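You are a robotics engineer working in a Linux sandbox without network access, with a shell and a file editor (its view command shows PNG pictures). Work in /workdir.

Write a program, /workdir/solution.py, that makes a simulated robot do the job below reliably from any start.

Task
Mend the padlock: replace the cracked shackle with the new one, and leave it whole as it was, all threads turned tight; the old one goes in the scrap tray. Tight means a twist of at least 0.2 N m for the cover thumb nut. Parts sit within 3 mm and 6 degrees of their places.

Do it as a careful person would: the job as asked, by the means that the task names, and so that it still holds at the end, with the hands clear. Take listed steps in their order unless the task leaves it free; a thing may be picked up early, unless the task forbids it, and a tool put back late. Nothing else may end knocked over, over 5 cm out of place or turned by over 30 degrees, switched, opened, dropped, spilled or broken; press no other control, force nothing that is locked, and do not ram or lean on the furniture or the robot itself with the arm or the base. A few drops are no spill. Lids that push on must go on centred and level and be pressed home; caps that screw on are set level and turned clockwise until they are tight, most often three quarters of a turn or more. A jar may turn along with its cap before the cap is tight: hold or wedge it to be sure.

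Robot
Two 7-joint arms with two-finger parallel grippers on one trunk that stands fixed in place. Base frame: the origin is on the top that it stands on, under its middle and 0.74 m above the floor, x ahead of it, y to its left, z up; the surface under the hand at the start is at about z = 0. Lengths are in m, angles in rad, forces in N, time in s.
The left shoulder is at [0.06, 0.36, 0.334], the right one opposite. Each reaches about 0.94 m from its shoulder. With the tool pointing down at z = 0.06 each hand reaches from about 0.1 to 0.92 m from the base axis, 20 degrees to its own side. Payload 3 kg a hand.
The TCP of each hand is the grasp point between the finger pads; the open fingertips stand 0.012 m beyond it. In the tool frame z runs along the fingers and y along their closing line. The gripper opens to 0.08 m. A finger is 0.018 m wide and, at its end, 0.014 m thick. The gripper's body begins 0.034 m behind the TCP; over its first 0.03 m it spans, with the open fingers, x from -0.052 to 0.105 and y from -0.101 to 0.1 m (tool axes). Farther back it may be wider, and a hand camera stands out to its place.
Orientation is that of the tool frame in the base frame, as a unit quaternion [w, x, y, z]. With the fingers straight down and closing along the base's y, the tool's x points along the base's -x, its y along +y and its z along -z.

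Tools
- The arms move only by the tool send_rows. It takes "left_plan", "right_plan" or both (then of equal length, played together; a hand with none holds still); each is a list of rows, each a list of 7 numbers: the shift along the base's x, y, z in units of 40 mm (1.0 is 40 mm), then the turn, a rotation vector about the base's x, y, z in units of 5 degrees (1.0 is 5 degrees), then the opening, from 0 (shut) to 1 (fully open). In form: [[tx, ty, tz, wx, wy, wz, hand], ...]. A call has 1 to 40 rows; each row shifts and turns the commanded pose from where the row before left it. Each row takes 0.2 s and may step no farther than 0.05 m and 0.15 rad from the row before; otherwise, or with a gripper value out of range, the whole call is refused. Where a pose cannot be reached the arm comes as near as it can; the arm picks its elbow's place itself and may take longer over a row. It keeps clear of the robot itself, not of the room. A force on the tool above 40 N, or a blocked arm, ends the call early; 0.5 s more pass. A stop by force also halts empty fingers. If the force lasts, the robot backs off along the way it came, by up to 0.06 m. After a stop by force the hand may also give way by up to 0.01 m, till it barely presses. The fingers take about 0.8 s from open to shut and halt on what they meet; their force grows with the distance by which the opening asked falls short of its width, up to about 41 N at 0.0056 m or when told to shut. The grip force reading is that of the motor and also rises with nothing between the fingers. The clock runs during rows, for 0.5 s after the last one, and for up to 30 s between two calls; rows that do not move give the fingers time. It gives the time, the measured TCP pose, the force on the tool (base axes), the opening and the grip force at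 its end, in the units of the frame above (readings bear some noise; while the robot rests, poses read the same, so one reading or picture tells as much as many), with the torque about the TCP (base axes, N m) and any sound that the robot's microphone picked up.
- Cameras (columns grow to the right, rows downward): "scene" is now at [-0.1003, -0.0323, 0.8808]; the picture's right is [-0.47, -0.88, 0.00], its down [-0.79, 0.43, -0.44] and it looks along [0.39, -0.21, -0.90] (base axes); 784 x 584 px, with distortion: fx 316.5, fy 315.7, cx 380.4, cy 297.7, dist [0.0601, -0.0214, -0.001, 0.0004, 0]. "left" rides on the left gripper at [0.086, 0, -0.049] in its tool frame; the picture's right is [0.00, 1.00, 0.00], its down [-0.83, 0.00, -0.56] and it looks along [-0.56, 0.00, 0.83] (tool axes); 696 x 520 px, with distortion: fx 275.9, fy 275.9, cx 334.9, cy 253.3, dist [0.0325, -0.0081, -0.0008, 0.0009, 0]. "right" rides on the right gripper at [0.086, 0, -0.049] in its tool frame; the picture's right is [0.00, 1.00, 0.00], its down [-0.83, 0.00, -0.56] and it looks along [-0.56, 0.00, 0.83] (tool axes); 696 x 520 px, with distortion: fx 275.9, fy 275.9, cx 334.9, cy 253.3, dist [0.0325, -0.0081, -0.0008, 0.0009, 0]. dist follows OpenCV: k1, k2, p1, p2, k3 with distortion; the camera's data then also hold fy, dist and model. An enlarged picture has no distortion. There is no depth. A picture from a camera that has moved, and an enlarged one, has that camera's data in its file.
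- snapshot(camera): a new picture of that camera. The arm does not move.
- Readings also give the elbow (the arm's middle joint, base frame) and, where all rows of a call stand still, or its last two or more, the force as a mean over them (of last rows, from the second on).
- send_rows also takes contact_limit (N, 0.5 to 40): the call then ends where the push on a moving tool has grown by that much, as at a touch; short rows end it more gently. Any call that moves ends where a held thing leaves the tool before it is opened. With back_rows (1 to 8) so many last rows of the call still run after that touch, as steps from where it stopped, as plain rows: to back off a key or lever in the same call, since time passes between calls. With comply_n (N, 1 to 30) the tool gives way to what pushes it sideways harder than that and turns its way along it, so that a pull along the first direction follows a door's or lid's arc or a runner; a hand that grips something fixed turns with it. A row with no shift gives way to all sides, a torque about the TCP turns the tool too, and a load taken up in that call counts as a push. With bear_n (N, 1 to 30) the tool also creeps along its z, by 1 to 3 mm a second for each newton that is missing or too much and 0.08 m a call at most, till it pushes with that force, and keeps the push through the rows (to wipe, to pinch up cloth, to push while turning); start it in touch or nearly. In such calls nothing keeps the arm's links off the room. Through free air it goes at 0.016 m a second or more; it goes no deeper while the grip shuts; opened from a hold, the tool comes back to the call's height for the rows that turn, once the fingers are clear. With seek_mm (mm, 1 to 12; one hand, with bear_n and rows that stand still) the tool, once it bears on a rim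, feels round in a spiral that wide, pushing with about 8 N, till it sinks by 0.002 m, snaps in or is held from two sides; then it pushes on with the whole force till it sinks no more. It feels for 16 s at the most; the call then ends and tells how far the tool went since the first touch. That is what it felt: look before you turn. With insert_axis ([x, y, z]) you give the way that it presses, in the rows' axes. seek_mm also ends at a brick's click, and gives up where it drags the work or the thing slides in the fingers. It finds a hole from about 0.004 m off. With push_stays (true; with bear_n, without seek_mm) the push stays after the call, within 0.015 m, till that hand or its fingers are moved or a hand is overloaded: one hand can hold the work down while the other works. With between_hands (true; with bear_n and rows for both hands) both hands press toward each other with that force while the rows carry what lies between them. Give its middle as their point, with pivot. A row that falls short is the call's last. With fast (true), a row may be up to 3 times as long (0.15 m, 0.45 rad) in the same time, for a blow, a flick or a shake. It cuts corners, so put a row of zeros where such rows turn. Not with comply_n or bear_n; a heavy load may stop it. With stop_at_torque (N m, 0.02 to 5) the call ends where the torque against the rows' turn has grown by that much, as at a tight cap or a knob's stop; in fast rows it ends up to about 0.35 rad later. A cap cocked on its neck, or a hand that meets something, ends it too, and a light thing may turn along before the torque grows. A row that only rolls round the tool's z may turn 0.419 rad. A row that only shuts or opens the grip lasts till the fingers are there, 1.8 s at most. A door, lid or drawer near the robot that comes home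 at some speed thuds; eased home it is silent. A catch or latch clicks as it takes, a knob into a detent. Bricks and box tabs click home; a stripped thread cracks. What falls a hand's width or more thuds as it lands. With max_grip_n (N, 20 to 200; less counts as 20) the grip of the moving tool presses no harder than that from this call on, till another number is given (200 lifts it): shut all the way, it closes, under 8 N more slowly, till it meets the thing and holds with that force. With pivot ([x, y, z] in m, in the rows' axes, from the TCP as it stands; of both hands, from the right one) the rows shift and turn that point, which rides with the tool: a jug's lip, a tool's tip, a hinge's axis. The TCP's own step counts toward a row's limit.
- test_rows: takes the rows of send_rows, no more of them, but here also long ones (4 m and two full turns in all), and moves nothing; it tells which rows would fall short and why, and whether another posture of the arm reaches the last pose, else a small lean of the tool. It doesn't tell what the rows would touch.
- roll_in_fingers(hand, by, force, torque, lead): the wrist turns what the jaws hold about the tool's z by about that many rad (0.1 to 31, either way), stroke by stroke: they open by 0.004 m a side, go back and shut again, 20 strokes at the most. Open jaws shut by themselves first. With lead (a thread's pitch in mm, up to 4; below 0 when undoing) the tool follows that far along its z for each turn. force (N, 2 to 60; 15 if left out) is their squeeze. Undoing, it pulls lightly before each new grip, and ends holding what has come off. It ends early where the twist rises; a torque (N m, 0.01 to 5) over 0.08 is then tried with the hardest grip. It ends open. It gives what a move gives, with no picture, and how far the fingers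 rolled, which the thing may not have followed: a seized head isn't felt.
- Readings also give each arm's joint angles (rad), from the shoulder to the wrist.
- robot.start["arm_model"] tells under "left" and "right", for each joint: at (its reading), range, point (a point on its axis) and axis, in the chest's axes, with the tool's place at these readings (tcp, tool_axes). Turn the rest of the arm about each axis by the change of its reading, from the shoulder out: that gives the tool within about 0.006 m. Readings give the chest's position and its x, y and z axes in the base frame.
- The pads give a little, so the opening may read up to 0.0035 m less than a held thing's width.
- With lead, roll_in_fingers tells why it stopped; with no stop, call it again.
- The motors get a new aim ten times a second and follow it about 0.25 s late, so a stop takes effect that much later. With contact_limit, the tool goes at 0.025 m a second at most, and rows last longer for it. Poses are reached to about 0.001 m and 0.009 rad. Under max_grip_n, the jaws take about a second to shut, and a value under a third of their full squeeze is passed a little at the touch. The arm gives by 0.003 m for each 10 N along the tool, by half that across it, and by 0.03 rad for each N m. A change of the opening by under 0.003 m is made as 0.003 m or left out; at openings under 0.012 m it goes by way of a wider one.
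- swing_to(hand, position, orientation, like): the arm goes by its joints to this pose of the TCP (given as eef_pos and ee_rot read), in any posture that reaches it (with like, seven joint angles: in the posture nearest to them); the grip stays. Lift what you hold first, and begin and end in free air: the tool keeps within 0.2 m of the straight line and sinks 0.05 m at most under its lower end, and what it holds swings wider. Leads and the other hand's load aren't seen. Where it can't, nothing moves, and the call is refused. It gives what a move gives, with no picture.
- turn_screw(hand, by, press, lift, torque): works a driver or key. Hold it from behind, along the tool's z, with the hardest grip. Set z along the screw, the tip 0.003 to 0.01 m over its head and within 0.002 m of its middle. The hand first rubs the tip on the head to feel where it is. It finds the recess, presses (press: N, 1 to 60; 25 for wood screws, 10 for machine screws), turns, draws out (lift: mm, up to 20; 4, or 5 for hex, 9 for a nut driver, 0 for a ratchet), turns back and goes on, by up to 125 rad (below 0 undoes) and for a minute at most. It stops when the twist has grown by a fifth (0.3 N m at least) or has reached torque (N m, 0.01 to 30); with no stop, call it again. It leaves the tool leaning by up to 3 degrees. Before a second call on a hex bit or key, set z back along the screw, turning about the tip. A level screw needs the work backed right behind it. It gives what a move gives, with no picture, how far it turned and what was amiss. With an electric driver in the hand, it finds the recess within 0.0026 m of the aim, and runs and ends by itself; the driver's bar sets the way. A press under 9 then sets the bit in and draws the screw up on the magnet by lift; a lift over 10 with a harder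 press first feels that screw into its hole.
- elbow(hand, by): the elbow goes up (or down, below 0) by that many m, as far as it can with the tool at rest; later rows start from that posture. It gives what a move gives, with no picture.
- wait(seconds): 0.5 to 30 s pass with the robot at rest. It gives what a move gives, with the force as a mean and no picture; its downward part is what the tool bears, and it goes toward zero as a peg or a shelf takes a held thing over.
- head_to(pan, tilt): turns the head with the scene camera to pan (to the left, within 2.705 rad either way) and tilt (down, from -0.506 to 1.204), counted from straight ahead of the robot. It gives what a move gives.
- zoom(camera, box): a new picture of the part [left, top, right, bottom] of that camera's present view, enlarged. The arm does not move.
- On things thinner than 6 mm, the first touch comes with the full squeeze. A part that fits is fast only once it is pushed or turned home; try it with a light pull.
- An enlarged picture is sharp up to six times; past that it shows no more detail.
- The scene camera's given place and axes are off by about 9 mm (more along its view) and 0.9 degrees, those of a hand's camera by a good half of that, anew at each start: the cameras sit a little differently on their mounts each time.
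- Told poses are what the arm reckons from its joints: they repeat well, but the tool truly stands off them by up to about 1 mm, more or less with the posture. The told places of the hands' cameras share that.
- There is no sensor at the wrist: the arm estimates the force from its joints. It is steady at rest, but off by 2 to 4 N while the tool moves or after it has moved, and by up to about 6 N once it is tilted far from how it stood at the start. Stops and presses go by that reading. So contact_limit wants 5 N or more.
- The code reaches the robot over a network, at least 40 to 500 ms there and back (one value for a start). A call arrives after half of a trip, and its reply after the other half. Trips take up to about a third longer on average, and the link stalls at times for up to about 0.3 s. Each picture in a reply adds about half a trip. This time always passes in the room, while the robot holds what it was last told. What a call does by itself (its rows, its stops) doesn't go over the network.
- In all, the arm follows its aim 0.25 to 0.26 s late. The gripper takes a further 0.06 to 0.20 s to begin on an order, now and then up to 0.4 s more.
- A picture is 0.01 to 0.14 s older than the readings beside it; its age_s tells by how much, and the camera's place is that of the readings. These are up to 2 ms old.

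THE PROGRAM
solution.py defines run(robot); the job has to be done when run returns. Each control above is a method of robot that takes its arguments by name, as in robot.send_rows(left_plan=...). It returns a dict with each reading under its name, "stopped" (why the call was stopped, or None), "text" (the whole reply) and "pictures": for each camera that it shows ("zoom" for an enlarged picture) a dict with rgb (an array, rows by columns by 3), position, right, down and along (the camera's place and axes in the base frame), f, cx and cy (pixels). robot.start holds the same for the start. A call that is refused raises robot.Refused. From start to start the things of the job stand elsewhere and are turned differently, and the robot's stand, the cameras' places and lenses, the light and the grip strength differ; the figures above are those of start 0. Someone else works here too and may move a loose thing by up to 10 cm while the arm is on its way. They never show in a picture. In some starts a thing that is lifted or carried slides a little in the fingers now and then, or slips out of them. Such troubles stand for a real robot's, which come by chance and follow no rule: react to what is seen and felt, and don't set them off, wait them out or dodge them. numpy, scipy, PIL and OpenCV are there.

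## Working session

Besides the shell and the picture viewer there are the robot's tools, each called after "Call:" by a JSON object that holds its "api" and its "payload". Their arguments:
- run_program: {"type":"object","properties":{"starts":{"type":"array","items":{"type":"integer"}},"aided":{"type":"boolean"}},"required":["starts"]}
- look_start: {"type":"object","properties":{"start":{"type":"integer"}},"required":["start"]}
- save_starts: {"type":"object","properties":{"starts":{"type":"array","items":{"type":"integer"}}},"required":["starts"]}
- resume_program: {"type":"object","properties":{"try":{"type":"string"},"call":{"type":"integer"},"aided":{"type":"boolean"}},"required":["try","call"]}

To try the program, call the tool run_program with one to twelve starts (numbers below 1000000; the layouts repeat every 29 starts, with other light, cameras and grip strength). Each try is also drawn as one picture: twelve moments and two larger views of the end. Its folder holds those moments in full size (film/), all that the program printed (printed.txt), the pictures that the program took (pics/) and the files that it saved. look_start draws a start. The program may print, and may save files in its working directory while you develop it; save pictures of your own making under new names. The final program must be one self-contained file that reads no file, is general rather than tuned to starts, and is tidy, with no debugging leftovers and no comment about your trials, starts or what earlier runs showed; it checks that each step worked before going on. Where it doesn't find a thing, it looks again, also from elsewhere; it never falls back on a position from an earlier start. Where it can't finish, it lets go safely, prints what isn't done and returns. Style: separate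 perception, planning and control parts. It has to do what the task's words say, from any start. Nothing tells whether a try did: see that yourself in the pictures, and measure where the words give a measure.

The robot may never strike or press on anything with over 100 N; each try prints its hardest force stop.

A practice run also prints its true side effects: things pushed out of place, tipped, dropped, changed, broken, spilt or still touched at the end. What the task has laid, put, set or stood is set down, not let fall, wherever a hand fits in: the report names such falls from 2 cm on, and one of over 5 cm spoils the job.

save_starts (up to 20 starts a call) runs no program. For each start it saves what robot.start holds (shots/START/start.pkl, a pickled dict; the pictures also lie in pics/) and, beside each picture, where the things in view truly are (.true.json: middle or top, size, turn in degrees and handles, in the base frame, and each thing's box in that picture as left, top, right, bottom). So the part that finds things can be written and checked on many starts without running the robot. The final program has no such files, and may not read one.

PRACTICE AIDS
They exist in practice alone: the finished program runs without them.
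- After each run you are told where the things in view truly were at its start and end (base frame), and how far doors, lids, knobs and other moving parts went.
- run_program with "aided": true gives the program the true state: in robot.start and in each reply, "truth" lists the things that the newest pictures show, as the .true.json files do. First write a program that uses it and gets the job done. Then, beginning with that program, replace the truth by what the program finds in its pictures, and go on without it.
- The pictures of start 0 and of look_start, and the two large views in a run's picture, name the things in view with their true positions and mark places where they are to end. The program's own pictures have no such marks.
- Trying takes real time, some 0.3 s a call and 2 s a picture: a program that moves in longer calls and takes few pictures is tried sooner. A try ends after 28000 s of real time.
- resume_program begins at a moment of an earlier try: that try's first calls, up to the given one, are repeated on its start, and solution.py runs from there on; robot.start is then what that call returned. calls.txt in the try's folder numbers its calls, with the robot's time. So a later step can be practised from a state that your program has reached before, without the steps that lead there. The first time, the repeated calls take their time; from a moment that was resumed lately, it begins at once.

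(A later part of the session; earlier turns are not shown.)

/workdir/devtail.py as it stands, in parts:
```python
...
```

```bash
        place = apply(target, self.part.middle) - apply(turn @ self.held, self.part.middle)
        place[2] = target[2, 3] - self.part.rest_height - self.points()[:, 2].min()
        return shifted(turn, place)

    def fits_at(self, target, obstacles):
        """Whether the fingers have room to let go there."""
        fingers = hand_body(self.width, self.width + 10 * MM)
        return obstacles.clearance(apply(self.hand_for(target), fingers)) > -0.5 * MM


def plan_places(load, bench, hand, wrists):
    """Free places on the board to lay a load down, the best first."""
    part = load.part
    obstacles = bench.obstacles(4 * MM)
    crowded = obstacles | bench.reserved().widened(3 * MM)
    for loose in set(SEAT) & set(bench.parts):
        if not bench.seated(loose):
            crowded = crowded | Relief.of_points(apply(bench.parts[loose], loose.body())).widened(0.01)
    free = (crowded.heights < BOARD_TOP + MM).astype(np.uint8)
    room = Relief(cv2.distanceTransform(free, cv2.DIST_L2, 3) * Relief.step)
    spots = apply(bench.board, grid(0.02 - BOARD_HALF, BOARD_HALF - 0.02, 6 * MM,
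                                    BOARD_TOP + part.rest_height))
    fingers = hand_body(load.width, load.width + 14 * MM)
    ranked = []
    for yaw in yaw_of(bench.board) + np.radians(np.arange(0, 360, 30)):
        first = pose(spots[0], yaw) @ pose([*-part.middle[:2], 0])
        shifts = (spots - spots[0])[:, None]
        body = apply(first, part.body()) + shifts
        grip = load.hand_for(first)
        places = grip[:3, 3] + shifts[:, 0]
        space = room.under(body).min(axis=1)
        borne = np.mean(bench.fixtures.under(body) > 0, axis=1)
        clear = obstacles.clearance(apply(grip, fingers) + shifts)
        cramped = sum(ramp(np.linalg.norm(places[:, :2] - wrist.shoulder, axis=1), 0.30, 0.27)
                      for wrist in wrists) + ramp(np.linalg.norm(places[:, :2], axis=1), 0.16, 0.13)
        cost = (2 * ramp(space, 15 * MM, 0) + 5 * (1 - borne) + 2 * cramped
                + 4 * np.linalg.norm(places - hand[:3, 3], axis=1)
                + 0.2 * abs(wrapped(yaw_of(grip) - yaw_of(hand))))
        good = np.flatnonzero((space > 0) & (borne > 0.85) & (clear > -0.5 * MM))
        while len(good):
            best = good[np.argmin(cost[good])]
            ranked.append((cost[best], shifted(first, shifts[best, 0])))
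            good = good[np.linalg.norm(spots[good] - spots[best], axis=1) > 0.05]
    places = [place for _, place in sorted(ranked, key=lambda entry: entry[0])]
    return rail_places(load, bench) + places if isinstance(part, Shackle) else places


def rail_places(load, bench):
    """The poses in which a shackle lies across both rails, if they are free."""
    obstacles = bench.obstacles(3 * MM)
    places = [bench.board @ RAILS @ pose(yaw=yaw) @ pose((17 * MM, 0, Shackle.wire))
              for yaw in (0, np.pi)]
    return [place for place in places if load.fits_at(place, obstacles)
            and obstacles.clearance(apply(place, load.part.body())) > -MM]


def tray_places(load, bench):
    """The poses in which a load lies in the middle of the scrap tray."""
    obstacles, part = bench.obstacles(3 * MM), load.part
    places = [bench.board @ TRAY @ pose((0, 0, part.rest_height), yaw) @ pose(-part.middle)
              for yaw in np.radians([0, 180, 15, -15, 165, -165, 90, -90, 40, -40, 140, -140])]
    return [place for place in places if load.fits_at(place, obstacles)]


def plan_looks(point, hand, obstacles):
    """Poses from which an empty hand's camera looks down on a point, the nearest first."""
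    for turn in np.radians([0, 30, -30, 60, -60, 90, -90, 120, -120, 150, -150, 180]):
        look = pose(point, yaw_of(hand) + turn) @ pose((45 * MM, 0, 70 * MM))
        clear = raised_clear(look, hand_body(WIDEST, WIDEST), obstacles)
        if clear[2, 3] < look[2, 3] + 0.03:
            yield clear


def plan_routes(start, goal, wrist, body, obstacles, hub, lowest):
    """Routes that go up, across at a clear height and down, the lowest first."""
    start = levelled(start)
    detours = [[], [pose(start[:3, 3], yaw_of(goal))], [pose(goal[:3, 3], yaw_of(start))],
               [pose(hub, yaw_of(start)), pose(hub, yaw_of(goal))]]
    routes = []
    for detour in detours:
        corners = [start, *detour, goal]
        if not all(wrist.allows(corner) for corner in corners[1:]):
            continue
        height = max(lowest, goal[2, 3])
        for A, B in zip(corners, corners[1:]):
            turn, shift = wrist.turn(A, B), B[:3, 3] - A[:3, 3]
            count = int(np.linalg.norm(shift[:2]) / (3 * MM) + abs(turn) / 0.04) + 2
            path = [at_height(pose(A[:3, 3] + s * shift, yaw_of(A) + s * turn), 0)
                    for s in np.linspace(0, 1, count)]
            height = max(height, HEADROOM - min(obstacles.clearance(apply(T, body)) for T in path))
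        if height <= HIGHEST:
            route = [at_height(start, max(start[2, 3], height))]
            route += [at_height(corner, height) for corner in corners[1:]] + [goal]
            routes.append((height + 3 * MM * len(detour), route))
    return [route for _, route in sorted(routes, key=lambda entry: entry[0])]
'''
open(p,'w').write(s)
p='/workdir/src/00_head.py'; s=open(p).read()
s=s.replace("import dataclass","import dataclass, replace")
open(p,'w').write(s)
E
cat > src/50_control.py <<'E'
# ---------------------------------------------------------------------------------------------
# Control: the motions of one arm
# ---------------------------------------------------------------------------------------------


class Setback(Exception):
    """Something went otherwise than planned; the step begins again with a new look."""


class Unfinished(Exception):
    """The job cannot go on."""


ROW_SHIFT, ROW_TURN, ROWS_PER_CALL = 40 * MM, np.radians(5), 40
TOOL_TO_HAND = np.diag([-1.0, 1.0, -1.0])

# Paces: the greatest shift and turn of one row.
TRAVEL, CARRY, TRIAL = (45 * MM, 0.135), (18 * MM, 0.12), (0.1, 0.6)
ROLL_PER_ROW = 0.4
TOUCH = 6                 # N
STALE_TOUCH = 12          # N, where a load is taken up or the arm reverses

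# From over the robot's front to where an arm is out of the other's way: x, y and yaw in degrees.
WAYS_OUT = {"left": [(0.22, 0.0, -45), (0.40, 0.50, 0), (0.25, 0.78, 60)],
            "right": [(0.22, 0.0, 45), (0.40, -0.20, 20), (0.46, -0.48, 0)]}
DOORSTEP_HEIGHT = 0.15


class Arm:
    def __init__(self, robot, side):
        self.robot, self.side = robot, side
        self.wrist = Wrist(robot.start["arm_model"][side])
        self.way_out = [pose((x, y, HIGHEST), np.radians(yaw)) for x, y, yaw in WAYS_OUT[side]]
        self.load = None
        self.parked = False
        self.read(robot.start)
        self.opening = min(self.gap, WIDEST)
        self.lens = View(robot.start["pictures"][side])
        self.mount = inverse(self.hand) @ self.lens.told
        self.correction = np.eye(4)

    def read(self, reply):
        w, x, y, z = reply[f"{self.side}_ee_rot"]
        self.hand = pose(reply[f"{self.side}_eef_pos"],
                         rotation=Rotation.from_quat([x, y, z, w]).as_matrix() @ TOOL_TO_HAND)
        self.gap = reply[f"{self.side}_finger_gap"]
        self.torque = reply[f"{self.side}_moment"][2]

    def body(self):
        """Points on the underside of the hand and of what it holds."""
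        if self.load is None:
            return hand_body(0, WIDEST)
        return np.concatenate([hand_body(self.load.width, self.load.width), self.load.points()])

    def row(self, shift=(0, 0, 0), turn=(0, 0, 0)):
        return [*(float(v / ROW_SHIFT) for v in shift), *(float(v / ROW_TURN) for v in turn),
                float(self.opening / WIDEST)]

    def rows_between(self, start, goal, pace):
        """Rows along the straight way to an upright pose; the first ones take out any lean."""
        shift, turn = goal[:3, 3] - start[:3, 3], self.wrist.turn(start, goal)
        lean = Rotation.from_matrix(levelled(start)[:3, :3] @ start[:3, :3].T).as_rotvec()
        leaning = int(np.linalg.norm(lean) / 0.05) + 1
        count = max(leaning, int(max(np.linalg.norm(shift) / pace[0], abs(turn) / pace[1])) + 1)
        return [self.row(shift / count, turn / count * UP + (lean / leaning if i < leaning else 0))
                for i in range(count)]

    def legs(self, corners):
        """The stretches from the hand's pose through these corners, without empty ones."""
        start = self.hand
        for i, corner in enumerate(corners):
            distance, angle = gap_between(start, corner)
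            if distance > 1.5 * MM or angle > 0.02 or (i == len(corners) - 1 and start is self.hand):
                yield start, corner
                start = corner

    def send(self, rows, **options):
        """Play rows; tells whether they were stopped early."""
        for first in range(0, len(rows), ROWS_PER_CALL):
            plan = {f"{self.side}_plan": rows[first:first + ROWS_PER_CALL]}
            reply = self.robot.send_rows(**plan, **options)
            self.read(reply)
            if self.load is not None and self.gap < self.load.width - 5 * MM:
                raise Setback(f"the {self.load.part.name} slipped out of the fingers")
            if reply["stopped"]:
                return True
        return False

    def can_follow(self, corners):
        rows = [row for leg in self.legs(corners) for row in self.rows_between(*leg, TRIAL)]
        reply = self.robot.test_rows(**{f"{self.side}_plan": rows[:ROWS_PER_CALL]})
        return "fall short" not in reply["text"]

    def follow(self, corners):
        """Move through free air, with a pause at each corner."""
        pace = TRAVEL if self.load is None else CARRY
        rows = [row for leg in self.legs(corners)
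                for row in self.rows_between(*leg, pace) + [self.row()]]
        if self.send(rows):
            raise Setback(f"the {self.side} arm was stopped on its way")

    def align(self, goal):
        """Move the short way to a pose as exactly as the arm can."""
        for _ in range(3):
            distance, angle = gap_between(self.hand, goal)
            if distance < 0.35 * MM and angle < 0.012:
                break
            if self.send(self.rows_between(self.hand, goal, CARRY)):
                raise Setback(f"the {self.side} arm was stopped on its way")

    def feel(self, goal, step, limit=TOUCH):
        """Move by short steps towards a pose; tells whether something was touched on the way."""
        return self.send(self.rows_between(self.hand, goal, (step, 0.05)), contact_limit=limit)

    def sink(self, goal, step, slack):
        """Go down to a pose by feel; tells whether the hand came within `slack` of its height.

        The force reading alone can end a move, so a stop counts when it comes twice at one height.
        """
        last = np.inf
        while self.hand[2, 3] < last - 0.5 * MM:
            last = self.hand[2, 3]
            self.feel(goal, step)
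            if self.hand[2, 3] < goal[2, 3] + slack:
                return True
            step = min(step, 2 * MM)
        return False

    def rise(self, height):
        self.follow([shifted(levelled(self.hand), height * UP)])

    def open_to(self, opening):
        self.load, self.opening = None, min(opening, WIDEST)
        self.send([self.row()])

    def shut(self):
        self.opening = 0.0
        self.send([self.row()] * 2)

    def roll(self, turn, rise=0.0, **options):
        """Turn about the hand's own axis; tells how far it went and whether it was stopped."""
        count = int(abs(turn) / ROLL_PER_ROW) + 1
        before = self.hand
        stopped = self.send([self.row(rise / count * UP, turn / count * UP)] * count, **options)
        return self.wrist.turn(before, self.hand), stopped

    def look(self, point, radius):
        """An enlarged picture of what lies round a point."""
        self.lens.camera = self.hand @ self.mount @ self.correction
        reply = self.robot.zoom(camera=self.side, box=self.lens.box_round(point, radius))
        return View(reply["pictures"]["zoom"], self.correction)

    def doorstep(self, hub):
        return pose([*hub[:2], DOORSTEP_HEIGHT], yaw_of(self.way_out[0]))

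    def park_from_start(self):
        self.opening = WIDEST
        self.follow([at_height(levelled(self.hand), HIGHEST), *self.way_out[1 + (self.side == "right"):]])
        self.parked = True

    def enter(self, hub):
        self.parked = False
        self.follow([*self.way_out[-2::-1], self.doorstep(hub)])

    def leave(self):
        self.follow(self.way_out)
        self.parked = True
E
cat > src/60_job.py <<'E'
# ---------------------------------------------------------------------------------------------
# The job: getting about and looking
# ---------------------------------------------------------------------------------------------

HEAD_POSES = [(0.0, 1.2), (0.6, 1.0), (-0.6, 1.0), (0.0, 0.7)]
# Views of the lock for a camera's calibration: the picture's reach, and for each view the hand's
# turn in degrees, how far it stands ahead of the lock and how high over the cover.
CALIBRATION = [(0.085, [(10, 0.01, 0.075), (90, 0.0, 0.13), (170, 0.0, 0.075)]),
               (0.055, [(180, 0.0, 0.045), (100, 0.06, 0.045), (80, 0.02, 0.11), (5, 0.01, 0.05)])]


class Workplace:
    """Both arms and the bench; one arm at a time works at the board, the other is parked."""

    def __init__(self, robot):
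        self.robot = robot
        self.bench = Bench()
        self.left, self.right = Arm(robot, "left"), Arm(robot, "right")
        self.arm = self.right
        self.overview = None

    @property
    def hub(self):
        """A place over the board that both hands reach at any yaw."""
        return apply(self.bench.board, (15 * MM, 30 * MM, 0))

    def other(self, arm):
        return self.left if arm is self.right else self.right

    def use(self, arm):
        """Have this arm at the board."""
        if arm is not self.arm:
            self.withdraw()
            self.note_leaflet(self.scene_view())
            self.arm = arm
        if arm.parked:
            arm.enter(self.hub)

    def withdraw(self):
        if not self.arm.parked:
            self.arm.opening = WIDEST
            if not self.travel(self.arm.doorstep(self.hub)):
                self.arm.follow([at_height(levelled(self.arm.hand), DOORSTEP_HEIGHT),
                                 self.arm.doorstep(self.hub)])
            self.arm.leave()

    def travel(self, goal, beyond=(), opening=None):
        """Go to a pose, if the arm can, and can go on from there through those `beyond`."""
        arm = self.arm
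        lowest = LOWEST_EMPTY if arm.load is None else 0
        for route in plan_routes(arm.hand, goal, arm.wrist, arm.body(), self.bench.obstacles(4 * MM),
                                 self.hub, lowest):
            if arm.can_follow([*route, *beyond]):
                arm.opening = arm.opening if opening is None else opening
                arm.follow(route)
                return True
        return False

    def scene_view(self, point=None, radius=None):
        """A new picture of the scene camera, enlarged round a point if one is given."""
        if point is None:
            view = View(self.robot.snapshot(camera="scene")["pictures"]["scene"])
        else:
            reply = self.robot.zoom(camera="scene", box=self.overview.box_round(point, radius))
            view = View(reply["pictures"]["zoom"])
        if self.overview is not None:
            view.camera = self.overview.camera
        return view

    def note_leaflet(self, view):
        self.bench.leaflet = Relief(leaflet_heights(view, self.bench.board, Relief.low, Relief.high,
                                                    Relief.step))

    def survey(self):
        """Find the board with the scene camera, and with it roughly the lock."""
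        for pan, tilt in HEAD_POSES:
            self.robot.head_to(pan=pan, tilt=tilt)
            view = self.scene_view()
            board = find_board(view, (-0.1, -0.6), (0.7, 0.6), 5 * MM, np.radians(np.arange(0, 360, 3)))
            if board is not None:
                break
        else:
            raise Unfinished("the repair board is not to be seen")
        self.overview = view
        finer = find_board(view, board[:2, 3] - 0.3, board[:2, 3] + 0.3, 2 * MM,
                           yaw_of(board) + np.radians(np.arange(-4, 4.1, 0.5)))
        self.place_board(board if finer is None else finer)

    def place_board(self, board):
        bench = self.bench
        bench.set_board(board)
        bench.parts[CASE] = board @ CASE_ON_BOARD
        bench.parts.update({part: bench.seat(part) for part in (OLD_SHACKLE, COVER, NUT)})
        self.note_leaflet(self.overview)

    def calibrate_camera(self, arm):
        """Find how this hand's camera sits and where exactly the whole lock lies."""
        self.use(arm)
        for reach, stations in CALIBRATION:
            views, result = [], None
            for turn in np.radians([0, 35, 70]):
                for yaw, ahead, height in stations:
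                    cover = self.bench.seat(COVER)
                    look = pose(yaw=-arm.wrist.sense * (np.radians(yaw) + turn)) @ pose((ahead, 0, height))
                    if self.travel(cover @ look):
                        views.append(arm.look(cover[:3, 3], reach))
                result = calibrate(views, self.bench.seat(NUT))
                if result is not None:
                    break
            if result is None:
                raise Unfinished(f"the {arm.side} hand's camera does not find the lock")
            correction, case = result
            arm.correction = arm.correction @ correction
            board = case @ inverse(CASE_ON_BOARD)
            self.overview.camera = board @ inverse(self.bench.board) @ self.overview.camera
            self.place_board(board)

    def measure_lock(self, views):
        """Bring the case's pose up to date from pictures of it, open or covered."""
        part, offset = (COVER, SEAT[COVER]) if self.bench.seated(COVER) else (CASE, np.eye(4))
        fit = fit_part(views, part, self.bench.parts[CASE] @ offset, LYING)
        if fit.support >= 0.6:
            self.bench.move_lock(fit.pose @ inverse(offset))
        return fit.support >= 0.6

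    def examine(self, part, views, guess):
        """Fit a part near a pose in these views, or None."""
        bench = self.bench
        if part is not COVER and gap_between(guess, bench.seat(part))[0] < 10 * MM:
            measured = self.measure_lock(views)
            if (measured and part is OLD_SHACKLE and bench.seated(part)
                    and part.looks_right(views[0], bench.seat(part))):
                return Fit(bench.seat(part), 1.0, views, flat=True)
        return recognise(views, part, [guess], bench.surfaces(part))

    def inspect(self, part, guess):
        """Look closely for a part near a pose, with whichever hand gets there."""
        point = apply(guess, part.middle)
        for arm in (self.arm, self.other(self.arm)):
            self.use(arm)
            looks = plan_looks(point, arm.hand, self.bench.obstacles(4 * MM))
            if any(self.travel(look, opening=WIDEST) for look in looks):
                view = arm.look(point, part.size + 22 * MM)
                return (self.examine(part, [view], guess)
                        or find_part(arm.look(point, part.size + 60 * MM), part, point, 0.06,
                                     self.bench.surfaces(part)))
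        return None

    def gauge_nut(self):
        """Fit the nut on its stud from two sides, which also tells its height; or None."""
        self.use(self.arm)
        arm, nut, views = self.arm, self.bench.parts[NUT], []
        place = at_height(nut, self.bench.seat(NUT)[2, 3] + HOVER)
        yaws = arm.wrist.yaws(place).mean() + np.array([-0.5, 0.5]) * np.pi
        for yaw in sorted(yaws, key=lambda yaw: abs(yaw - arm.wrist.yaw(arm.hand))):
            if self.travel(pose(place[:3, 3], yaw), opening=WIDEST):
                views.append(arm.look(self.bench.seat(COVER)[:3, 3], COVER.size))
        if len(views) < 2:
            return None
        fit = fit_part(views, NUT, nut, UPRIGHT)
        self.measure_lock(views)
        return fit if fit.support >= NUT.least_support else None

    def sightings(self, part):
        """Places where a part may be: where it last was, then what the scene camera shows."""
        bench = self.bench
        if part in bench.parts:
            yield bench.parts.pop(part)
        self.withdraw()
        self.note_leaflet(self.scene_view())
        relief, found = bench.surfaces(part), []
        for y in (0.14, -0.14):
            point = apply(bench.board, (0, y, BOARD_TOP))
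            found += search_part(self.scene_view(point, 0.19), part, point - 0.17, point + 0.17,
                                 BOARD_TOP + 4 * MM, count=4)
        for score, guess in sorted(found, key=lambda entry: -entry[0])[:5]:
            if score > 0.3 and relief.under(apply(guess, part.middle)) < 0.04:
                yield guess
        for spot in grid(-0.5 * BOARD_HALF, 0.85 * BOARD_HALF, 0.1, BOARD_TOP + part.rest_height):
            yield bench.board @ pose(spot)

    def locate(self, part):
        """Look where a part lies now, and search for it if it is not where it was."""
        fit = self.gauge_nut() if part is NUT and self.bench.seated(NUT) else None
        if fit is None:
            fit = next(filter(None, (self.inspect(part, guess) for guess in self.sightings(part))), None)
        if fit is None:
            raise Unfinished(f"the {part.name} is not to be found")
        self.bench.parts[part] = fit.pose
        return fit


# ---------------------------------------------------------------------------------------------
# The job: handling the parts
# ---------------------------------------------------------------------------------------------

TRIES = 8
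SLIDE_IN = 1.5 * MM       # a shackle goes down this far out of its grooves' ends
# Where to try again, in mm from the aim, when a part does not go down into its seat.
RETRY_OFFSETS = [(0, 0), (0.9, 0), (0, 0.9), (-0.9, 0), (0, -0.9),
                 (1.2, 1.2), (-1.2, 1.2), (-1.2, -1.2), (1.2, -1.2)]


def pick_up(place, part, fit):
    """Grip a part and lift it a little; False if this arm has no grip on it."""
    arm, bench = place.arm, place.bench
    grips = plan_grips(part, fit.pose, bench.obstacles(2 * MM, part), arm.hand, arm.wrist)
    grip = next((g for g in grips[:16] if place.travel(g.hover, [g.hand], g.opening)), None)
    if grip is None:
        return False
    view = arm.look(apply(fit.pose, part.middle), part.size + 8 * MM)
    again = place.examine(part, fit.views + [view], fit.pose)
    if again is None or gap_between(again.pose, fit.pose)[0] > 6 * MM:
        raise Setback(f"the {part.name} is no longer where it was")
    bench.parts[part] = again.pose
    grip = plan_grip(grip.hold, again.pose, bench.obstacles(1 * MM, part))
    if grip is None:
        raise Setback(f"there is no room for the fingers at the {part.name}")
    arm.opening = grip.opening
    arm.align(grip.hover)
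    if not arm.sink(grip.hand, 4 * MM, grip.slack + 0.7 * MM):
        raise Setback(f"the fingers met something on their way to the {part.name}")
    close_on(place, part, grip.hold)
    error = (inverse(grip.hand) @ arm.hand)[:3, 3] * [1, 0, 1]
    take_up(place, part, shifted(inverse(grip.hand) @ again.pose, -error))
    return True


def close_on(place, part, hold):
    place.arm.shut()
    if not -4.5 * MM < place.arm.gap - hold.width < 2 * MM:
        raise Setback(f"the fingers did not close on the {part.name}")


def take_up(place, part, held):
    """Note how the part sits in the shut fingers, and lift it off its rest."""
    arm = place.arm
    arm.load = Load(part, held, arm.gap + MM)
    del place.bench.parts[part]
    arm.load.seen = see_load(arm, held)
    if arm.feel(shifted(levelled(arm.hand), 8 * MM * UP), 2 * MM, STALE_TOUCH):
        raise Setback(f"the {part.name} does not come off")


def see_load(arm, guess):
    """The fit of the held part in a new picture, in the hand's frame."""
    part = arm.load.part
    view = arm.look(apply(arm.hand @ guess, part.middle), part.size + 4 * MM)
    fit = fit_leaning([view], part, [arm.hand @ guess])
    return replace(fit, pose=inverse(arm.hand) @ fit.pose)


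def review_load(arm):
    """Follow the part if it has slid in the fingers; tells whether its pose is known."""
    load = arm.load
    if load.part is OLD_SHACKLE:
        return False
    fit = see_load(arm, load.seen.pose)
    if min(fit.support, load.seen.support) < 0.8 * load.part.least_support:
        return False
    middle = pose(load.part.middle)
    distance, angle = gap_between(load.seen.pose @ middle, fit.pose @ middle)
    if distance > 1.5 * load.part.tolerance or angle > FLAT_ENOUGH:
        load.held = fit.pose @ inverse(load.seen.pose) @ load.held
        load.seen = fit
    return True


def let_go(place):
    arm = place.arm
    load = arm.load
    place.bench.parts[load.part] = arm.hand @ load.held
    arm.open_to(load.width + 10 * MM)
    arm.rise(HOVER)


def lay_down(place, targets):
    """Lay the load at the first of these poses that the arm reaches; False if it reaches none."""
    arm, obstacles = place.arm, place.bench.obstacles(3 * MM)
    for target in targets[:24]:
        hand = arm.load.hand_for(target)
        if place.travel(raised_clear(hand, arm.body(), obstacles, 14 * MM), [hand]):
            review_load(arm)
            hand = arm.load.hand_for(target)
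            arm.align(at_height(hand, arm.hand[2, 3]))
            arm.sink(shifted(hand, -3 * MM * UP), 2 * MM, 5 * MM)
            let_go(place)
            return True
    return False


def lay_aside(place):
    arm = place.arm
    review_load(arm)
    return lay_down(place, plan_places(arm.load, place.bench, arm.hand,
                                       [place.left.wrist, place.right.wrist]))


def discard(place):
    return lay_down(place, tray_places(place.arm.load, place.bench))


def fit_in(place):
    """Put the load into its seat in the lock; False if it has to be gripped anew for that."""
    arm, bench = place.arm, place.bench
    load = arm.load
    part = load.part
    offset = {NUT: (0, 0, THREAD_LENGTH), NEW_SHACKLE: (SLIDE_IN, 0, 0)}.get(part, (0, 0, 0))

    def aim():
        target = bench.seat(part) @ pose(offset)
        if part is NUT:
            target = pose(target[:3, 3], yaw_of(load.held) + arm.wrist.yaws(target).mean())
        return target

    def over(hand):
        return raised_clear(hand, arm.body(), bench.obstacles(4 * MM), HEADROOM)

    def well_held():
        return (review_load(arm) and tilt_of(load.held) < FLAT_ENOUGH
                and load.fits_at(aim(), bench.obstacles(1 * MM)))

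    if not well_held():
        return False
    hand = load.hand_for(aim())
    look = pose([*bench.parts[CASE][:2, 3], over(hand)[2, 3]], yaw_of(hand)) @ pose((0.061, 0, 0))
    if place.travel(over(look), [over(hand), hand]):
        place.measure_lock([arm.look(bench.parts[CASE][:3, 3], CASE.size + 4 * MM)])
    hand = load.hand_for(aim())
    if not (place.travel(over(hand), [hand]) and well_held()):
        return False
    height = arm.hand[2, 3]
    for dx, dy in RETRY_OFFSETS:
        hand = shifted(load.hand_for(aim()), (dx * MM, dy * MM, 0))
        arm.align(at_height(hand, height))
        if arm.sink(shifted(hand, -2 * MM * UP), 1.5 * MM, 3.2 * MM):
            if part is NEW_SHACKLE:
                arm.feel(shifted(levelled(arm.hand), -SLIDE_IN * bench.parts[CASE][:3, 0]), 0.5 * MM)
            let_go(place)
            return True
        arm.rise(4 * MM)
        height = arm.hand[2, 3]
        if not well_held():
            break
    return False


def recover(place):
    """After a setback: put down or write off what was held, and lift the open hand clear."""
    arm = place.arm
    if arm.load is not None and arm.gap < arm.load.width - 5 * MM:
        place.bench.let_fall(arm.load.part, arm.hand @ arm.load.held)
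        arm.load = None
    if arm.load is not None:
        drop = place.bench.surfaces().clearance(apply(arm.hand, arm.body()))
        try:
            arm.sink(shifted(levelled(arm.hand), -(max(drop, 0) + 20 * MM) * UP), 2 * MM, 0)
        except Setback:
            return recover(place)
        return let_go(place)
    if not arm.parked:
        arm.open_to(arm.gap + 10 * MM)
        arm.follow([at_height(levelled(arm.hand), max(arm.hand[2, 3], LOWEST_EMPTY + 20 * MM))])


def bring(place, part, arm, deliver, arrived):
    """Take a part to its goal with this arm, if it can, till a look shows that it is there."""
    place.use(arm)
    for attempt in range(TRIES + 1):
        try:
            fit = place.locate(part)
            if arrived(part):
                return
            if attempt == TRIES:
                break
            if place.arm is not arm:
                place.use(arm)
                fit = place.locate(part)
            take = unscrew if part is NUT and place.bench.seated(NUT) else pick_up
            if not take(place, part, fit):
                place.use(place.other(place.arm))
                if not take(place, part, place.locate(part)):
                    raise Unfinished(f"neither hand can grip the {part.name} where it lies")
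            if not (deliver(place) or lay_aside(place)):
                raise Setback(f"there is no place for the {part.name}")
        except Setback as setback:
            print(f"Trying again: {setback}.")
            recover(place)
    raise Unfinished(f"the {part.name} did not get to its place")


# ---------------------------------------------------------------------------------------------
# The job: the thumb nut's thread
# ---------------------------------------------------------------------------------------------

NUT_OPENING = NUT_HOLD.width + 12 * MM
NUT_IN_HAND = pose((0, 0, NUT_HOLD.depths[1] - FINGER_TIP))
SEAT_TORQUE = 0.2         # N m; a stroke ends where the twist has grown by this
TIGHT_TORQUE = 0.45       # N m; well over the 0.2 asked for, as the reading is off by up to 0.1
FIRM_TORQUE = 0.3         # N m; enough where the fingers slip before that
FIRMING_STEP, FIRMING_STEPS = np.radians(6), 9


def nut_rise(place):
    """How far the nut stands over its seat."""
    return place.bench.parts[NUT][2, 3] - place.bench.seat(NUT)[2, 3]


def nut_hand(place, rise, yaw):
    """The hand's pose round the nut when that stands so far over its seat."""
    seat = place.bench.seat(NUT)[2, 3]
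    height = seat + np.clip(rise, 0, THREAD_LENGTH) - NUT_IN_HAND[2, 3]
    return pose([*place.bench.parts[NUT][:2, 3], height], yaw)


def reach_for_nut(place, sense):
    """Put the open fingers round the nut, wound back for turning it; gives the free yaws or None."""
    arm, rise = place.arm, nut_rise(place)
    ends = arm.wrist.yaws(place.bench.parts[NUT])[::sense]
    for share in ((0, 1), (0.15, 0.85), (0, 0.6), (0.4, 1), (0.3, 0.7)):
        first, last = np.interp(share, (0, 1), ends)
        hand = nut_hand(place, rise, first)
        sweep = [nut_hand(place, 0, yaw) for yaw in np.linspace(first, last, 20)]
        if place.travel(shifted(hand, HOVER * UP), [hand, *sweep], NUT_OPENING):
            arm.align(shifted(hand, 20 * MM * UP))
            if not arm.sink(hand, 3 * MM, 1.5 * MM):
                raise Setback("the fingers met something on their way to the thumb nut")
            return first, last
    return None


def wind_back(place, rise, yaw):
    """Open the fingers and take them back round the nut for the next stroke."""
    arm = place.arm
    arm.open_to(NUT_OPENING)
    hand = nut_hand(place, rise, yaw)
    arm.roll(arm.wrist.turn(arm.hand, hand))
    if gap_between(arm.hand, hand)[0] > 0.6 * MM:
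        arm.align(hand)


def unscrew(place, part, fit):
    """Turn the nut off its stud and lift it a little; False if this arm cannot."""
    arm = place.arm
    for _ in range(3):
        rise = nut_rise(place)
        loose = rise > THREAD_LENGTH - 1.2 * MM
        yaws = reach_for_nut(place, 1)
        if yaws is None:
            return False
        goal = THREAD_LENGTH + 0.5 * THREAD_PITCH
        rise = min(rise, goal - 0.7 * THREAD_PITCH)
        while True:
            close_on(place, NUT, NUT_HOLD)
            turn = min(yaws[1] - yaws[0], (goal - rise) / THREAD_PITCH * 2 * np.pi + 0.2)
            turned, stopped = arm.roll(turn, turn / (2 * np.pi) * THREAD_PITCH)
            if stopped or turned < turn / 2:
                raise Setback("the hand was stopped while it turned the thumb nut")
            rise += turned / (2 * np.pi) * THREAD_PITCH
            if rise >= goal:
                break
            wind_back(place, rise, yaws[0])
        if loose:
            take_up(place, NUT, NUT_IN_HAND)
            return True
        place.bench.parts[NUT] = arm.hand @ NUT_IN_HAND
        arm.open_to(NUT_OPENING)
        arm.rise(HOVER)
        place.locate(NUT)
        if not place.bench.seated(NUT):
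            raise Setback("the thumb nut has left its stud")
    raise Unfinished("the thumb nut does not come loose")


def firm_up(arm, idle):
    """Turn on by small steps till the nut is tight; gives the twist that it bore."""
    twists = []
    for _ in range(FIRMING_STEPS):
        arm.send([arm.row(turn=-FIRMING_STEP * UP), arm.row(), arm.row()])
        twists.append(arm.torque - idle)
        if np.mean(twists[-2:]) >= TIGHT_TORQUE and len(twists) > 1:
            break
    return float(np.mean(np.sort(twists)[-2:]))


def screw_down(place):
    """Turn the nut clockwise till it bears a firm twist; gives that twist."""
    arm, rise = place.arm, nut_rise(place)
    yaws = reach_for_nut(place, -1)
    if yaws is None:
        raise Setback("the hand cannot turn round the thumb nut")
    stroke = yaws[1] - yaws[0] + FIRMING_STEP * FIRMING_STEPS
    idle, twist_borne = [0.0], 0.0
    while rise > -2.5 * THREAD_PITCH:
        close_on(place, NUT, NUT_HOLD)
        descent = min(-stroke / (2 * np.pi) * THREAD_PITCH, max(rise, 0))
        turned, stopped = arm.roll(stroke, -descent, stop_at_torque=SEAT_TORQUE)
        rise += min(turned, -0.5) / (2 * np.pi) * THREAD_PITCH
        if stopped or arm.torque - np.median(idle) > FIRM_TORQUE:
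            twist_borne = firm_up(arm, np.median(idle))
            if twist_borne >= FIRM_TORQUE:
                break
        else:
            idle.append(arm.torque)
        wind_back(place, rise, yaws[0])
    place.bench.parts[NUT] = nut_hand(place, rise, 0) @ NUT_IN_HAND
    arm.open_to(NUT_OPENING)
    arm.rise(HOVER)
    return twist_borne


def fasten_nut(place):
    """Put the nut on its stud and tighten it, till it is both down and tight."""
    for _ in range(4):
        bring(place, NUT, place.arm, fit_in, place.bench.seated)
        try:
            twist_borne = screw_down(place)
            place.locate(NUT)
            if twist_borne >= FIRM_TORQUE and place.bench.seated(NUT) and nut_rise(place) < 1.5 * MM:
                print(f"The thumb nut is down and bore {twist_borne:.2f} N m.")
                return
            if nut_rise(place) > THREAD_LENGTH / 2:
                print("Trying again: the thumb nut has not taken its thread.")
                bring(place, NUT, place.arm, lay_aside, place.bench.laid_aside)
        except Setback as setback:
            print(f"Trying again: {setback}.")
            recover(place)
            place.use(place.other(place.arm))
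    raise Unfinished("the thumb nut is not tight")


# ---------------------------------------------------------------------------------------------
# The job: its steps
# ---------------------------------------------------------------------------------------------


def prepare(place):
    place.left.park_from_start()
    place.right.park_from_start()
    place.survey()
    guess = next(place.sightings(NEW_SHACKLE))
    seen_from = place.overview.camera
    place.calibrate_camera(place.right)
    place.bench.parts[NEW_SHACKLE] = place.overview.camera @ inverse(seen_from) @ guess
    place.locate(NEW_SHACKLE)
    place.calibrate_camera(place.left)


def run(robot):
    place = Workplace(robot)
    bench, left, right = place.bench, place.left, place.right
    steps = [
        ("find the lock and the new shackle", lambda: prepare(place)),
        ("take the thumb nut off", lambda: bring(place, NUT, left, lay_aside, bench.laid_aside)),
        ("take the cover off", lambda: bring(place, COVER, left, lay_aside, bench.laid_aside)),
        ("put the cracked shackle in the scrap tray",
         lambda: bring(place, OLD_SHACKLE, left, discard, bench.in_tray)),
        ("put the new shackle in", lambda: bring(place, NEW_SHACKLE, right, fit_in, bench.seated)),
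        ("put the cover on", lambda: bring(place, COVER, place.arm, fit_in, bench.seated)),
        ("screw the thumb nut on tight", lambda: fasten_nut(place)),
        ("take the hands away", place.withdraw),
    ]
    for number, (name, step) in enumerate(steps):
        try:
            step()
        except (Unfinished, Setback, robot.Refused) as trouble:
            print(f"Stopping: {trouble}.")
            try:
                recover(place)
            except (Setback, robot.Refused) as more:
                print(f"The hand could not be drawn back: {more}.")
            print("Not done: " + "; ".join(name for name, _ in steps[number:]) + ".")
            return
    print("The padlock is mended.")
E
cat > devtail.py <<'E'
# ---- development logging ----
import builtins, time as _time, traceback as _tb, pickle as _pk
_LOG = open('log.txt', 'w'); _T = [0.0, 0]; _TRUTH = {}
def log(*a): builtins.print('%6.1f' % _T[0], *a, file=_LOG, flush=True)
def print(*a): builtins.print('%.0f' % _T[0], *a); log('PRINT', *a)
def ps(T): return '(%.1f %.1f %.1f) yaw %.1f tilt %.1f' % (*(T[:3, 3] * 1000), np.degrees(yaw_of(T)), np.degrees(tilt_of(T)))
def pf(f): return None if f is None else '%s sup %.2f%s' % (ps(f.pose), f.support, ' flat' if f.flat else '')
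class _Robot:
    def __init__(s, r): s._r = r; s.start = r.start; s.Refused = r.Refused
    def __getattr__(s, name):
        f = getattr(s._r, name)
        def call(**k):
            _T[1] += 1
            r = f(**k)
            _T[0] = r.get('time', _T[0])
            if name == 'send_rows':
                side = 'left' if 'left_plan' in k else 'right'
                w, x, y, z = r[side + '_ee_rot']
                H = pose(r[side + '_eef_pos'], rotation=Rotation.from_quat([x, y, z, w]).as_matrix() @ TOOL_TO_HAND)
                extra = [l for l in r['text'].split('head pan')[-1].split('\n')[1:] if 'so far' not in l and l != r['stopped']]
                log('   .', _T[1], side[0], len(k[side + '_plan']), {a: b for a, b in k.items() if 'plan' not in a} or '', ps(H), 'F', r[side + '_wrist_force'], 'Mz', r[side + '_moment'][2], 'gap', r[side + '_finger_gap'], r[side + '_gripper_force'], 'q7 %.0f' % np.degrees(r[side + '_joint angles'][6]), r['stopped'] or '', extra or '')
            elif name == 'test_rows':
                if 'fall short' in r['text']: log('   ?', _T[1], r['text'][:150].replace('\n', '|'))
            else:
                log('   #', _T[1], name, k)
                for t in r.get('truth', []):
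                    if 'leaflet' not in t['name'] and 'board' not in t['name']:
                        v = (t.get('centre'), t.get('yaw'), t.get('tilt'))
                        if _TRUTH.get(t['name']) != v: _TRUTH[t['name']] = v; log('      TRUTH', t['name'], *v)
            return r
        return call
def _wrap(owner, name, show):
    f = owner[name] if isinstance(owner, dict) else getattr(owner, name)
    def g(*a, **k):
        r = f(*a, **k)
        m = show(r, *a, **k)
        if m is not None: log(name, m)
        return r
    if isinstance(owner, dict): owner[name] = g
    else: setattr(owner, name, g)
_G = globals()
_wrap(_G, 'calibrate', lambda r, *a: 'None' if r is None else '%s %s case %s' % ((r[0][:3, 3] * 1000).round(1), np.degrees(Rotation.from_matrix(r[0][:3, :3]).as_rotvec()).round(2), ps(r[1])))
_wrap(_G, 'fit_leaning', lambda r, v, p, g: '%s %d views %s' % (p.name, len(v), pf(r)))
_wrap(_G, 'recognise', lambda r, v, p, g, rel: '%s -> %s %s' % (p.name, pf(r), '' if r is None or not isinstance(p, Shackle) else 'spot %.3f' % p.spottiness(v[-1], r.pose)))
_wrap(_G, 'search_part', lambda r, v, p, *a, **k: '%s %s' % (p.name, ['%.2f %s' % (s, ps(T)[:-9]) for s, T in r]))
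_wrap(_G, 'see_load', lambda r, arm, g: 'IN HAND %s | held %s' % (pf(r), ps(arm.load.held)))
_wrap(_G, 'plan_grips', lambda r, p, *a: '%s %s' % (p.name, ['%s w%.0f %.2f %s' % ((np.array(g.hold.point) * 1000).round(), g.hold.width * 1000, g.cost, ps(g.hand)[:-9]) for g in r[:3]]))
_wrap(_G, 'plan_places', lambda r, *a: '%d %s' % (len(r), [ps(T)[:-9] for T in r[:3]]))
_wrap(_G, 'firm_up', lambda r, arm, idle: 'idle %.2f twist %.2f' % (idle, r))
_wrap(_G, 'fit_in', lambda r, *a: str(r))
_wrap(Workplace, 'measure_lock', lambda r, s, v: '%s %s' % (r, ps(s.bench.parts[CASE])))
_wrap(Workplace, 'gauge_nut', lambda r, s: str(pf(r)))
_wrap(Workplace, 'locate', lambda r, s, p: '=== %s %s' % (p.name, pf(r)))
_wrap(Arm, 'sink', lambda r, s, goal, step, slack: '%s goal %s off %s' % (r, ps(goal)[:-9], ((s.hand - goal)[:3, 3] * 1000).round(1)))
_look = Arm.look
_CORR = {}
def _look2(s, *a):
    v = _look(s, *a); _CORR[_T[1]] = (s.correction, s.hand); _pk.dump(_CORR, open('corr.pkl', 'wb')); return v
Arm.look = _look2
_run = run
def run(robot):
    try: _run(_Robot(robot))
    except Exception:
        log(_tb.format_exc()); builtins.print(_tb.format_exc()[-900:])
E
cat > build.py <<'E'
import glob,sys
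parts=[open(f).read().strip('\n') for f in sorted(glob.glob('/workdir/src/*.py'))]
s=parts[0]+'\n\n'+'\n\n\n'.join(parts[1:])+'\n'
if len(sys.argv)>1: s+='\n\n'+''.join(open(f'/workdir/{n}.py').read()+'\n' for n in sys.argv[1:])
open('/workdir/solution.py','w').write(s); compile(s,'solution.py','exec'); print(len(s.split('\n')),'lines')
E
python3 build.py devtail; python3 -m pyflakes solution.py 2>&1 | head
cat > /tmp/t4.py <<'E'
import sys; sys.path.insert(0,'/workdir')
from dev import *
import time,pickle
d=pickle.load(open('/workdir/shots/0/start.pkl','rb')); WL,WR=Wrist(d['arm_model']['left']),Wrist(d['arm_model']['right']); print(WL.sense,WR.sense,np.degrees(WL.yaws(pose((0.147,-0.03,0)))),np.degrees(WR.yaws(pose((0.147,-0.03,0)))))
for s in range(29):
    t=json.load(open(f'/workdir/shots/{s}/pics/000_scene.true.json')); L=t if isinstance(t,list) else t['things']
    x=[x for x in L if x['name']=='new shackle'][0]
    v=V(f'/workdir/shots/{s}/pics/000_scene.png')
    b=find_board(v,(-0.1,-0.33),(0.5,0.3),2*MM,np.radians(np.arange(-4,4.1,0.5)))
    B=Bench(); B.set_board(pose((0.18,-0.03,0))); B.parts[CASE]=B.board@CASE_ON_BOARD
    v.camera=B.board@inverse(b)@v.camera
    B.leaflet=Relief(leaflet_heights(v,B.board,Relief.low,Relief.high,Relief.step))
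    for p in (COVER,OLD_SHACKLE): B.parts[p]=B.seat(p)
    T=pose(x['centre'],np.radians(x['yaw']+90))@pose(-NEW_SHACKLE.middle); B.parts[NEW_SHACKLE]=T
    t0=time.time()
    l=Load(NUT,pose((0,0,-0.0025)),0.026); P=plan_places(l,B,pose((0.147,-0.03,0.06),-1.5),[WL,WR]); B.parts[NUT]=P[0]; del B.parts[COVER]
    l=Load(COVER,pose((0,0,-0.006),np.pi/2),0.056); Q=plan_places(l,B,pose((0.158,-0.03,0.06),-np.pi/2),[WL,WR])
    if Q: B.parts[COVER]=Q[0]
    G=plan_grips(NEW_SHACKLE,T,B.obstacles(2*MM,NEW_SHACKLE),pose((0.19,0,0.15),0.8),WR)
    print(s,x['centre'],x['tilt'],'nut',ps(P[0])[:-9],'cover',len(Q),ps(Q[0])[:-9] if Q else None,'grips',len(G),[round(g.cost,1) for g in G[:2]],round(time.time()-t0,1))
E
python3 /tmp/t4.py
```

```text
1996 lines
python3.13: No module named pyflakes
1.0 -1.0 [-264.42464126   27.5753618 ] [-29.76909483 262.23090823]
0 [0.256, 0.155, 0.016] 0 nut [153.33  53.24  24.  ] yaw -90.0 cover 34 [254.07  41.35  19.  ] yaw 0.0 grips 10 [1.0, 1.4] 2.0
1 [0.14, 0.111, 0.02] 10 nut [182.96  47.3   24.  ] yaw -90.0 cover 16 [ 248.15 -101.35   19.  ] yaw 0.0 grips 9 [1.4, 2.0] 2.0
2 [0.099, 0.173, 0.016] 0 nut [153.33  53.24  24.  ] yaw -90.0 cover 30 [242.22  53.24  19.  ] yaw 30.0 grips 11 [0.4, 1.4] 2.0
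3 [0.255, 0.122, 0.018] 5 nut [153.33  53.24  24.  ] yaw -90.0 cover 24 [254.07 -95.41  19.  ] yaw 0.0 grips 13 [0.0, 0.4] 2.0
4 [0.107, 0.138, 0.016] 0 nut [153.33  53.24  24.  ] yaw -90.0 cover 22 [242.22  53.24  19.  ] yaw 30.0 grips 15 [1.3, 1.4] 2.0
5 [0.19, 0.12, 0.024] 0 nut [153.33  53.24  24.  ] yaw -90.0 cover 27 [248.15  41.35  19.  ] yaw 30.0 grips 18 [0.0, 0.4] 2.0
6 [0.159, 0.149, 0.02] 11 nut [153.33  53.24  24.  ] yaw -90.0 cover 25 [242.22  53.24  19.  ] yaw 30.0 grips 2 [1.4, 1.8] 2.1
7 [0.177, 0.134, 0.024] 0 nut [153.33  53.24  24.  ] yaw -90.0 cover 16 [242.22  53.24  19.  ] yaw 30.0 grips 19 [0.0, 0.4] 2.1
8 [0.185, 0.102, 0.024] 1 nut [242.22 -71.62  24.  ] yaw -90.0 cover 20 [254.07  41.35  19.  ] yaw 60.0 grips 19 [0.0, 0.4] 2.1
9 [0.237, 0.155, 0.02] 7 nut [153.33  53.24  24.  ] yaw -90.0 cover 34 [248.15  47.3   19.  ] yaw 30.0 grips 10 [0.0, 1.0] 2.1
10 [0.216, 0.148, 0.02] 10 nut [153.33  53.24  24.  ] yaw -90.0 cover 25 [236.3   53.24  19.  ] yaw 60.0 grips 4 [2.0, 2.3] 2.1
11 [0.248, 0.159, 0.016] 0 nut [153.33  53.24  24.  ] yaw -90.0 cover 18 [236.3   53.24  19.  ] yaw 60.0 grips 9 [1.4, 1.8] 2.0
12 [0.215, 0.114, 0.02] 10 nut [153.33  53.24  24.  ] yaw -90.0 cover 22 [ 248.15 -101.35   19.  ] yaw 0.0 grips 8 [0.3, 0.7] 2.1
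13 [0.257, 0.2, 0.016] 0 nut [153.33  53.24  24.  ] yaw -90.0 cover 33 [242.22  53.24  19.  ] yaw 30.0 grips 19 [0.0, 0.4] 2.1
14 [0.107, 0.145, 0.016] 0 nut [153.33  53.24  24.  ] yaw -90.0 cover 24 [242.22  53.24  19.  ] yaw 30.0 grips 15 [0.0, 0.4] 2.1
15 [0.204, 0.109, 0.021] 13 nut [153.33  53.24  24.  ] yaw -90.0 cover 29 [254.07 -95.41  19.  ] yaw 0.0 grips 1 [1.4] 2.0
16 [0.26, 0.125, 0.016] 0 nut [153.33  53.24  24.  ] yaw -90.0 cover 17 [254.07 -95.41  19.  ] yaw 120.0 grips 5 [2.0, 2.0] 2.1
17 [0.226, 0.178, 0.022] 15 nut [153.33  53.24  24.  ] yaw -90.0 cover 21 [242.22  65.14  19.  ] yaw 120.0 grips 13 [0.0, 0.4] 2.1
18 [0.101, 0.121, 0.016] 0 nut [153.33  53.24  24.  ] yaw -90.0 cover 26 [242.22  53.24  19.  ] yaw 30.0 grips 16 [0.0, 0.4] 2.0
19 [0.156, 0.129, 0.025] 14 nut [153.33  53.24  24.  ] yaw -90.0 cover 24 [242.22  53.24  19.  ] yaw 60.0 grips 19 [0.0, 0.4] 2.1
20 [0.176, 0.202, 0.016] 0 nut [153.33  53.24  24.  ] yaw -90.0 cover 28 [242.22  53.24  19.  ] yaw 60.0 grips 9 [1.4, 1.8] 2.0
21 [0.277, 0.111, 0.014] 17 nut [153.33  53.24  24.  ] yaw -90.0 cover 22 [254.07 -89.46  19.  ] yaw -30.0 grips 1 [np.float64(3.0)] 2.0
22 [0.149, 0.188, 0.019] 8 nut [153.33  53.24  24.  ] yaw -90.0 cover 31 [242.22  53.24  19.  ] yaw 30.0 grips 11 [2.0, 2.0] 2.0
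23 [0.166, 0.119, 0.022] 9 nut [200.74  53.24  24.  ] yaw -90.0 cover 11 [254.07 -89.46  19.  ] yaw -30.0 grips 18 [np.float64(0.1), np.float64(0.5)] 2.0
24 [0.163, 0.147, 0.021] 11 nut [153.33  53.24  24.  ] yaw -90.0 cover 8 [242.22  53.24  19.  ] yaw 60.0 grips 2 [0.3, 0.7] 2.0
25 [0.212, 0.194, 0.016] 0 nut [153.33  53.24  24.  ] yaw -90.0 cover 18 [224.44  59.19  19.  ] yaw 90.0 grips 12 [0.0, 0.4] 1.9
26 [0.093, 0.142, 0.016] 0 nut [153.33  53.24  24.  ] yaw -90.0 cover 16 [242.22  53.24  19.  ] yaw 60.0 grips 19 [0.0, 0.4] 2.0
27 [0.194, 0.189, 0.019] 9 nut [153.33  53.24  24.  ] yaw -90.0 cover 17 [242.22  65.14  19.  ] yaw 120.0 grips 3 [2.4, 2.4] 2.0
28 [0.136, 0.098, 0.02] 7 nut [182.96  47.3   24.  ] yaw -90.0 cover 30 [254.07  65.14  19.  ] yaw 0.0 grips 14 [0.0, 0.4] 2.0
```

```bash
cd /workdir && wc -l src/* devtail.py && python3 build.py devtail && grep -c "^def run" solution.py
python3 -c "
import os; os.chdir('/tmp'); import importlib.util as u
s=u.spec_from_file_location('sol','/workdir/solution.py'); m=u.module_from_spec(s); import sys; sys.modules['sol']=m; s.loader.exec_module(m); print('imports ok')"
```

```text
   21 src/00_head.py
   61 src/10_geometry.py
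  605 src/20_perception.py
  134 src/30_finding.py
  356 src/40_planning.py
  167 src/50_control.py
  574 src/60_job.py
   64 devtail.py
 1982 total
1996 lines
2
imports ok
```

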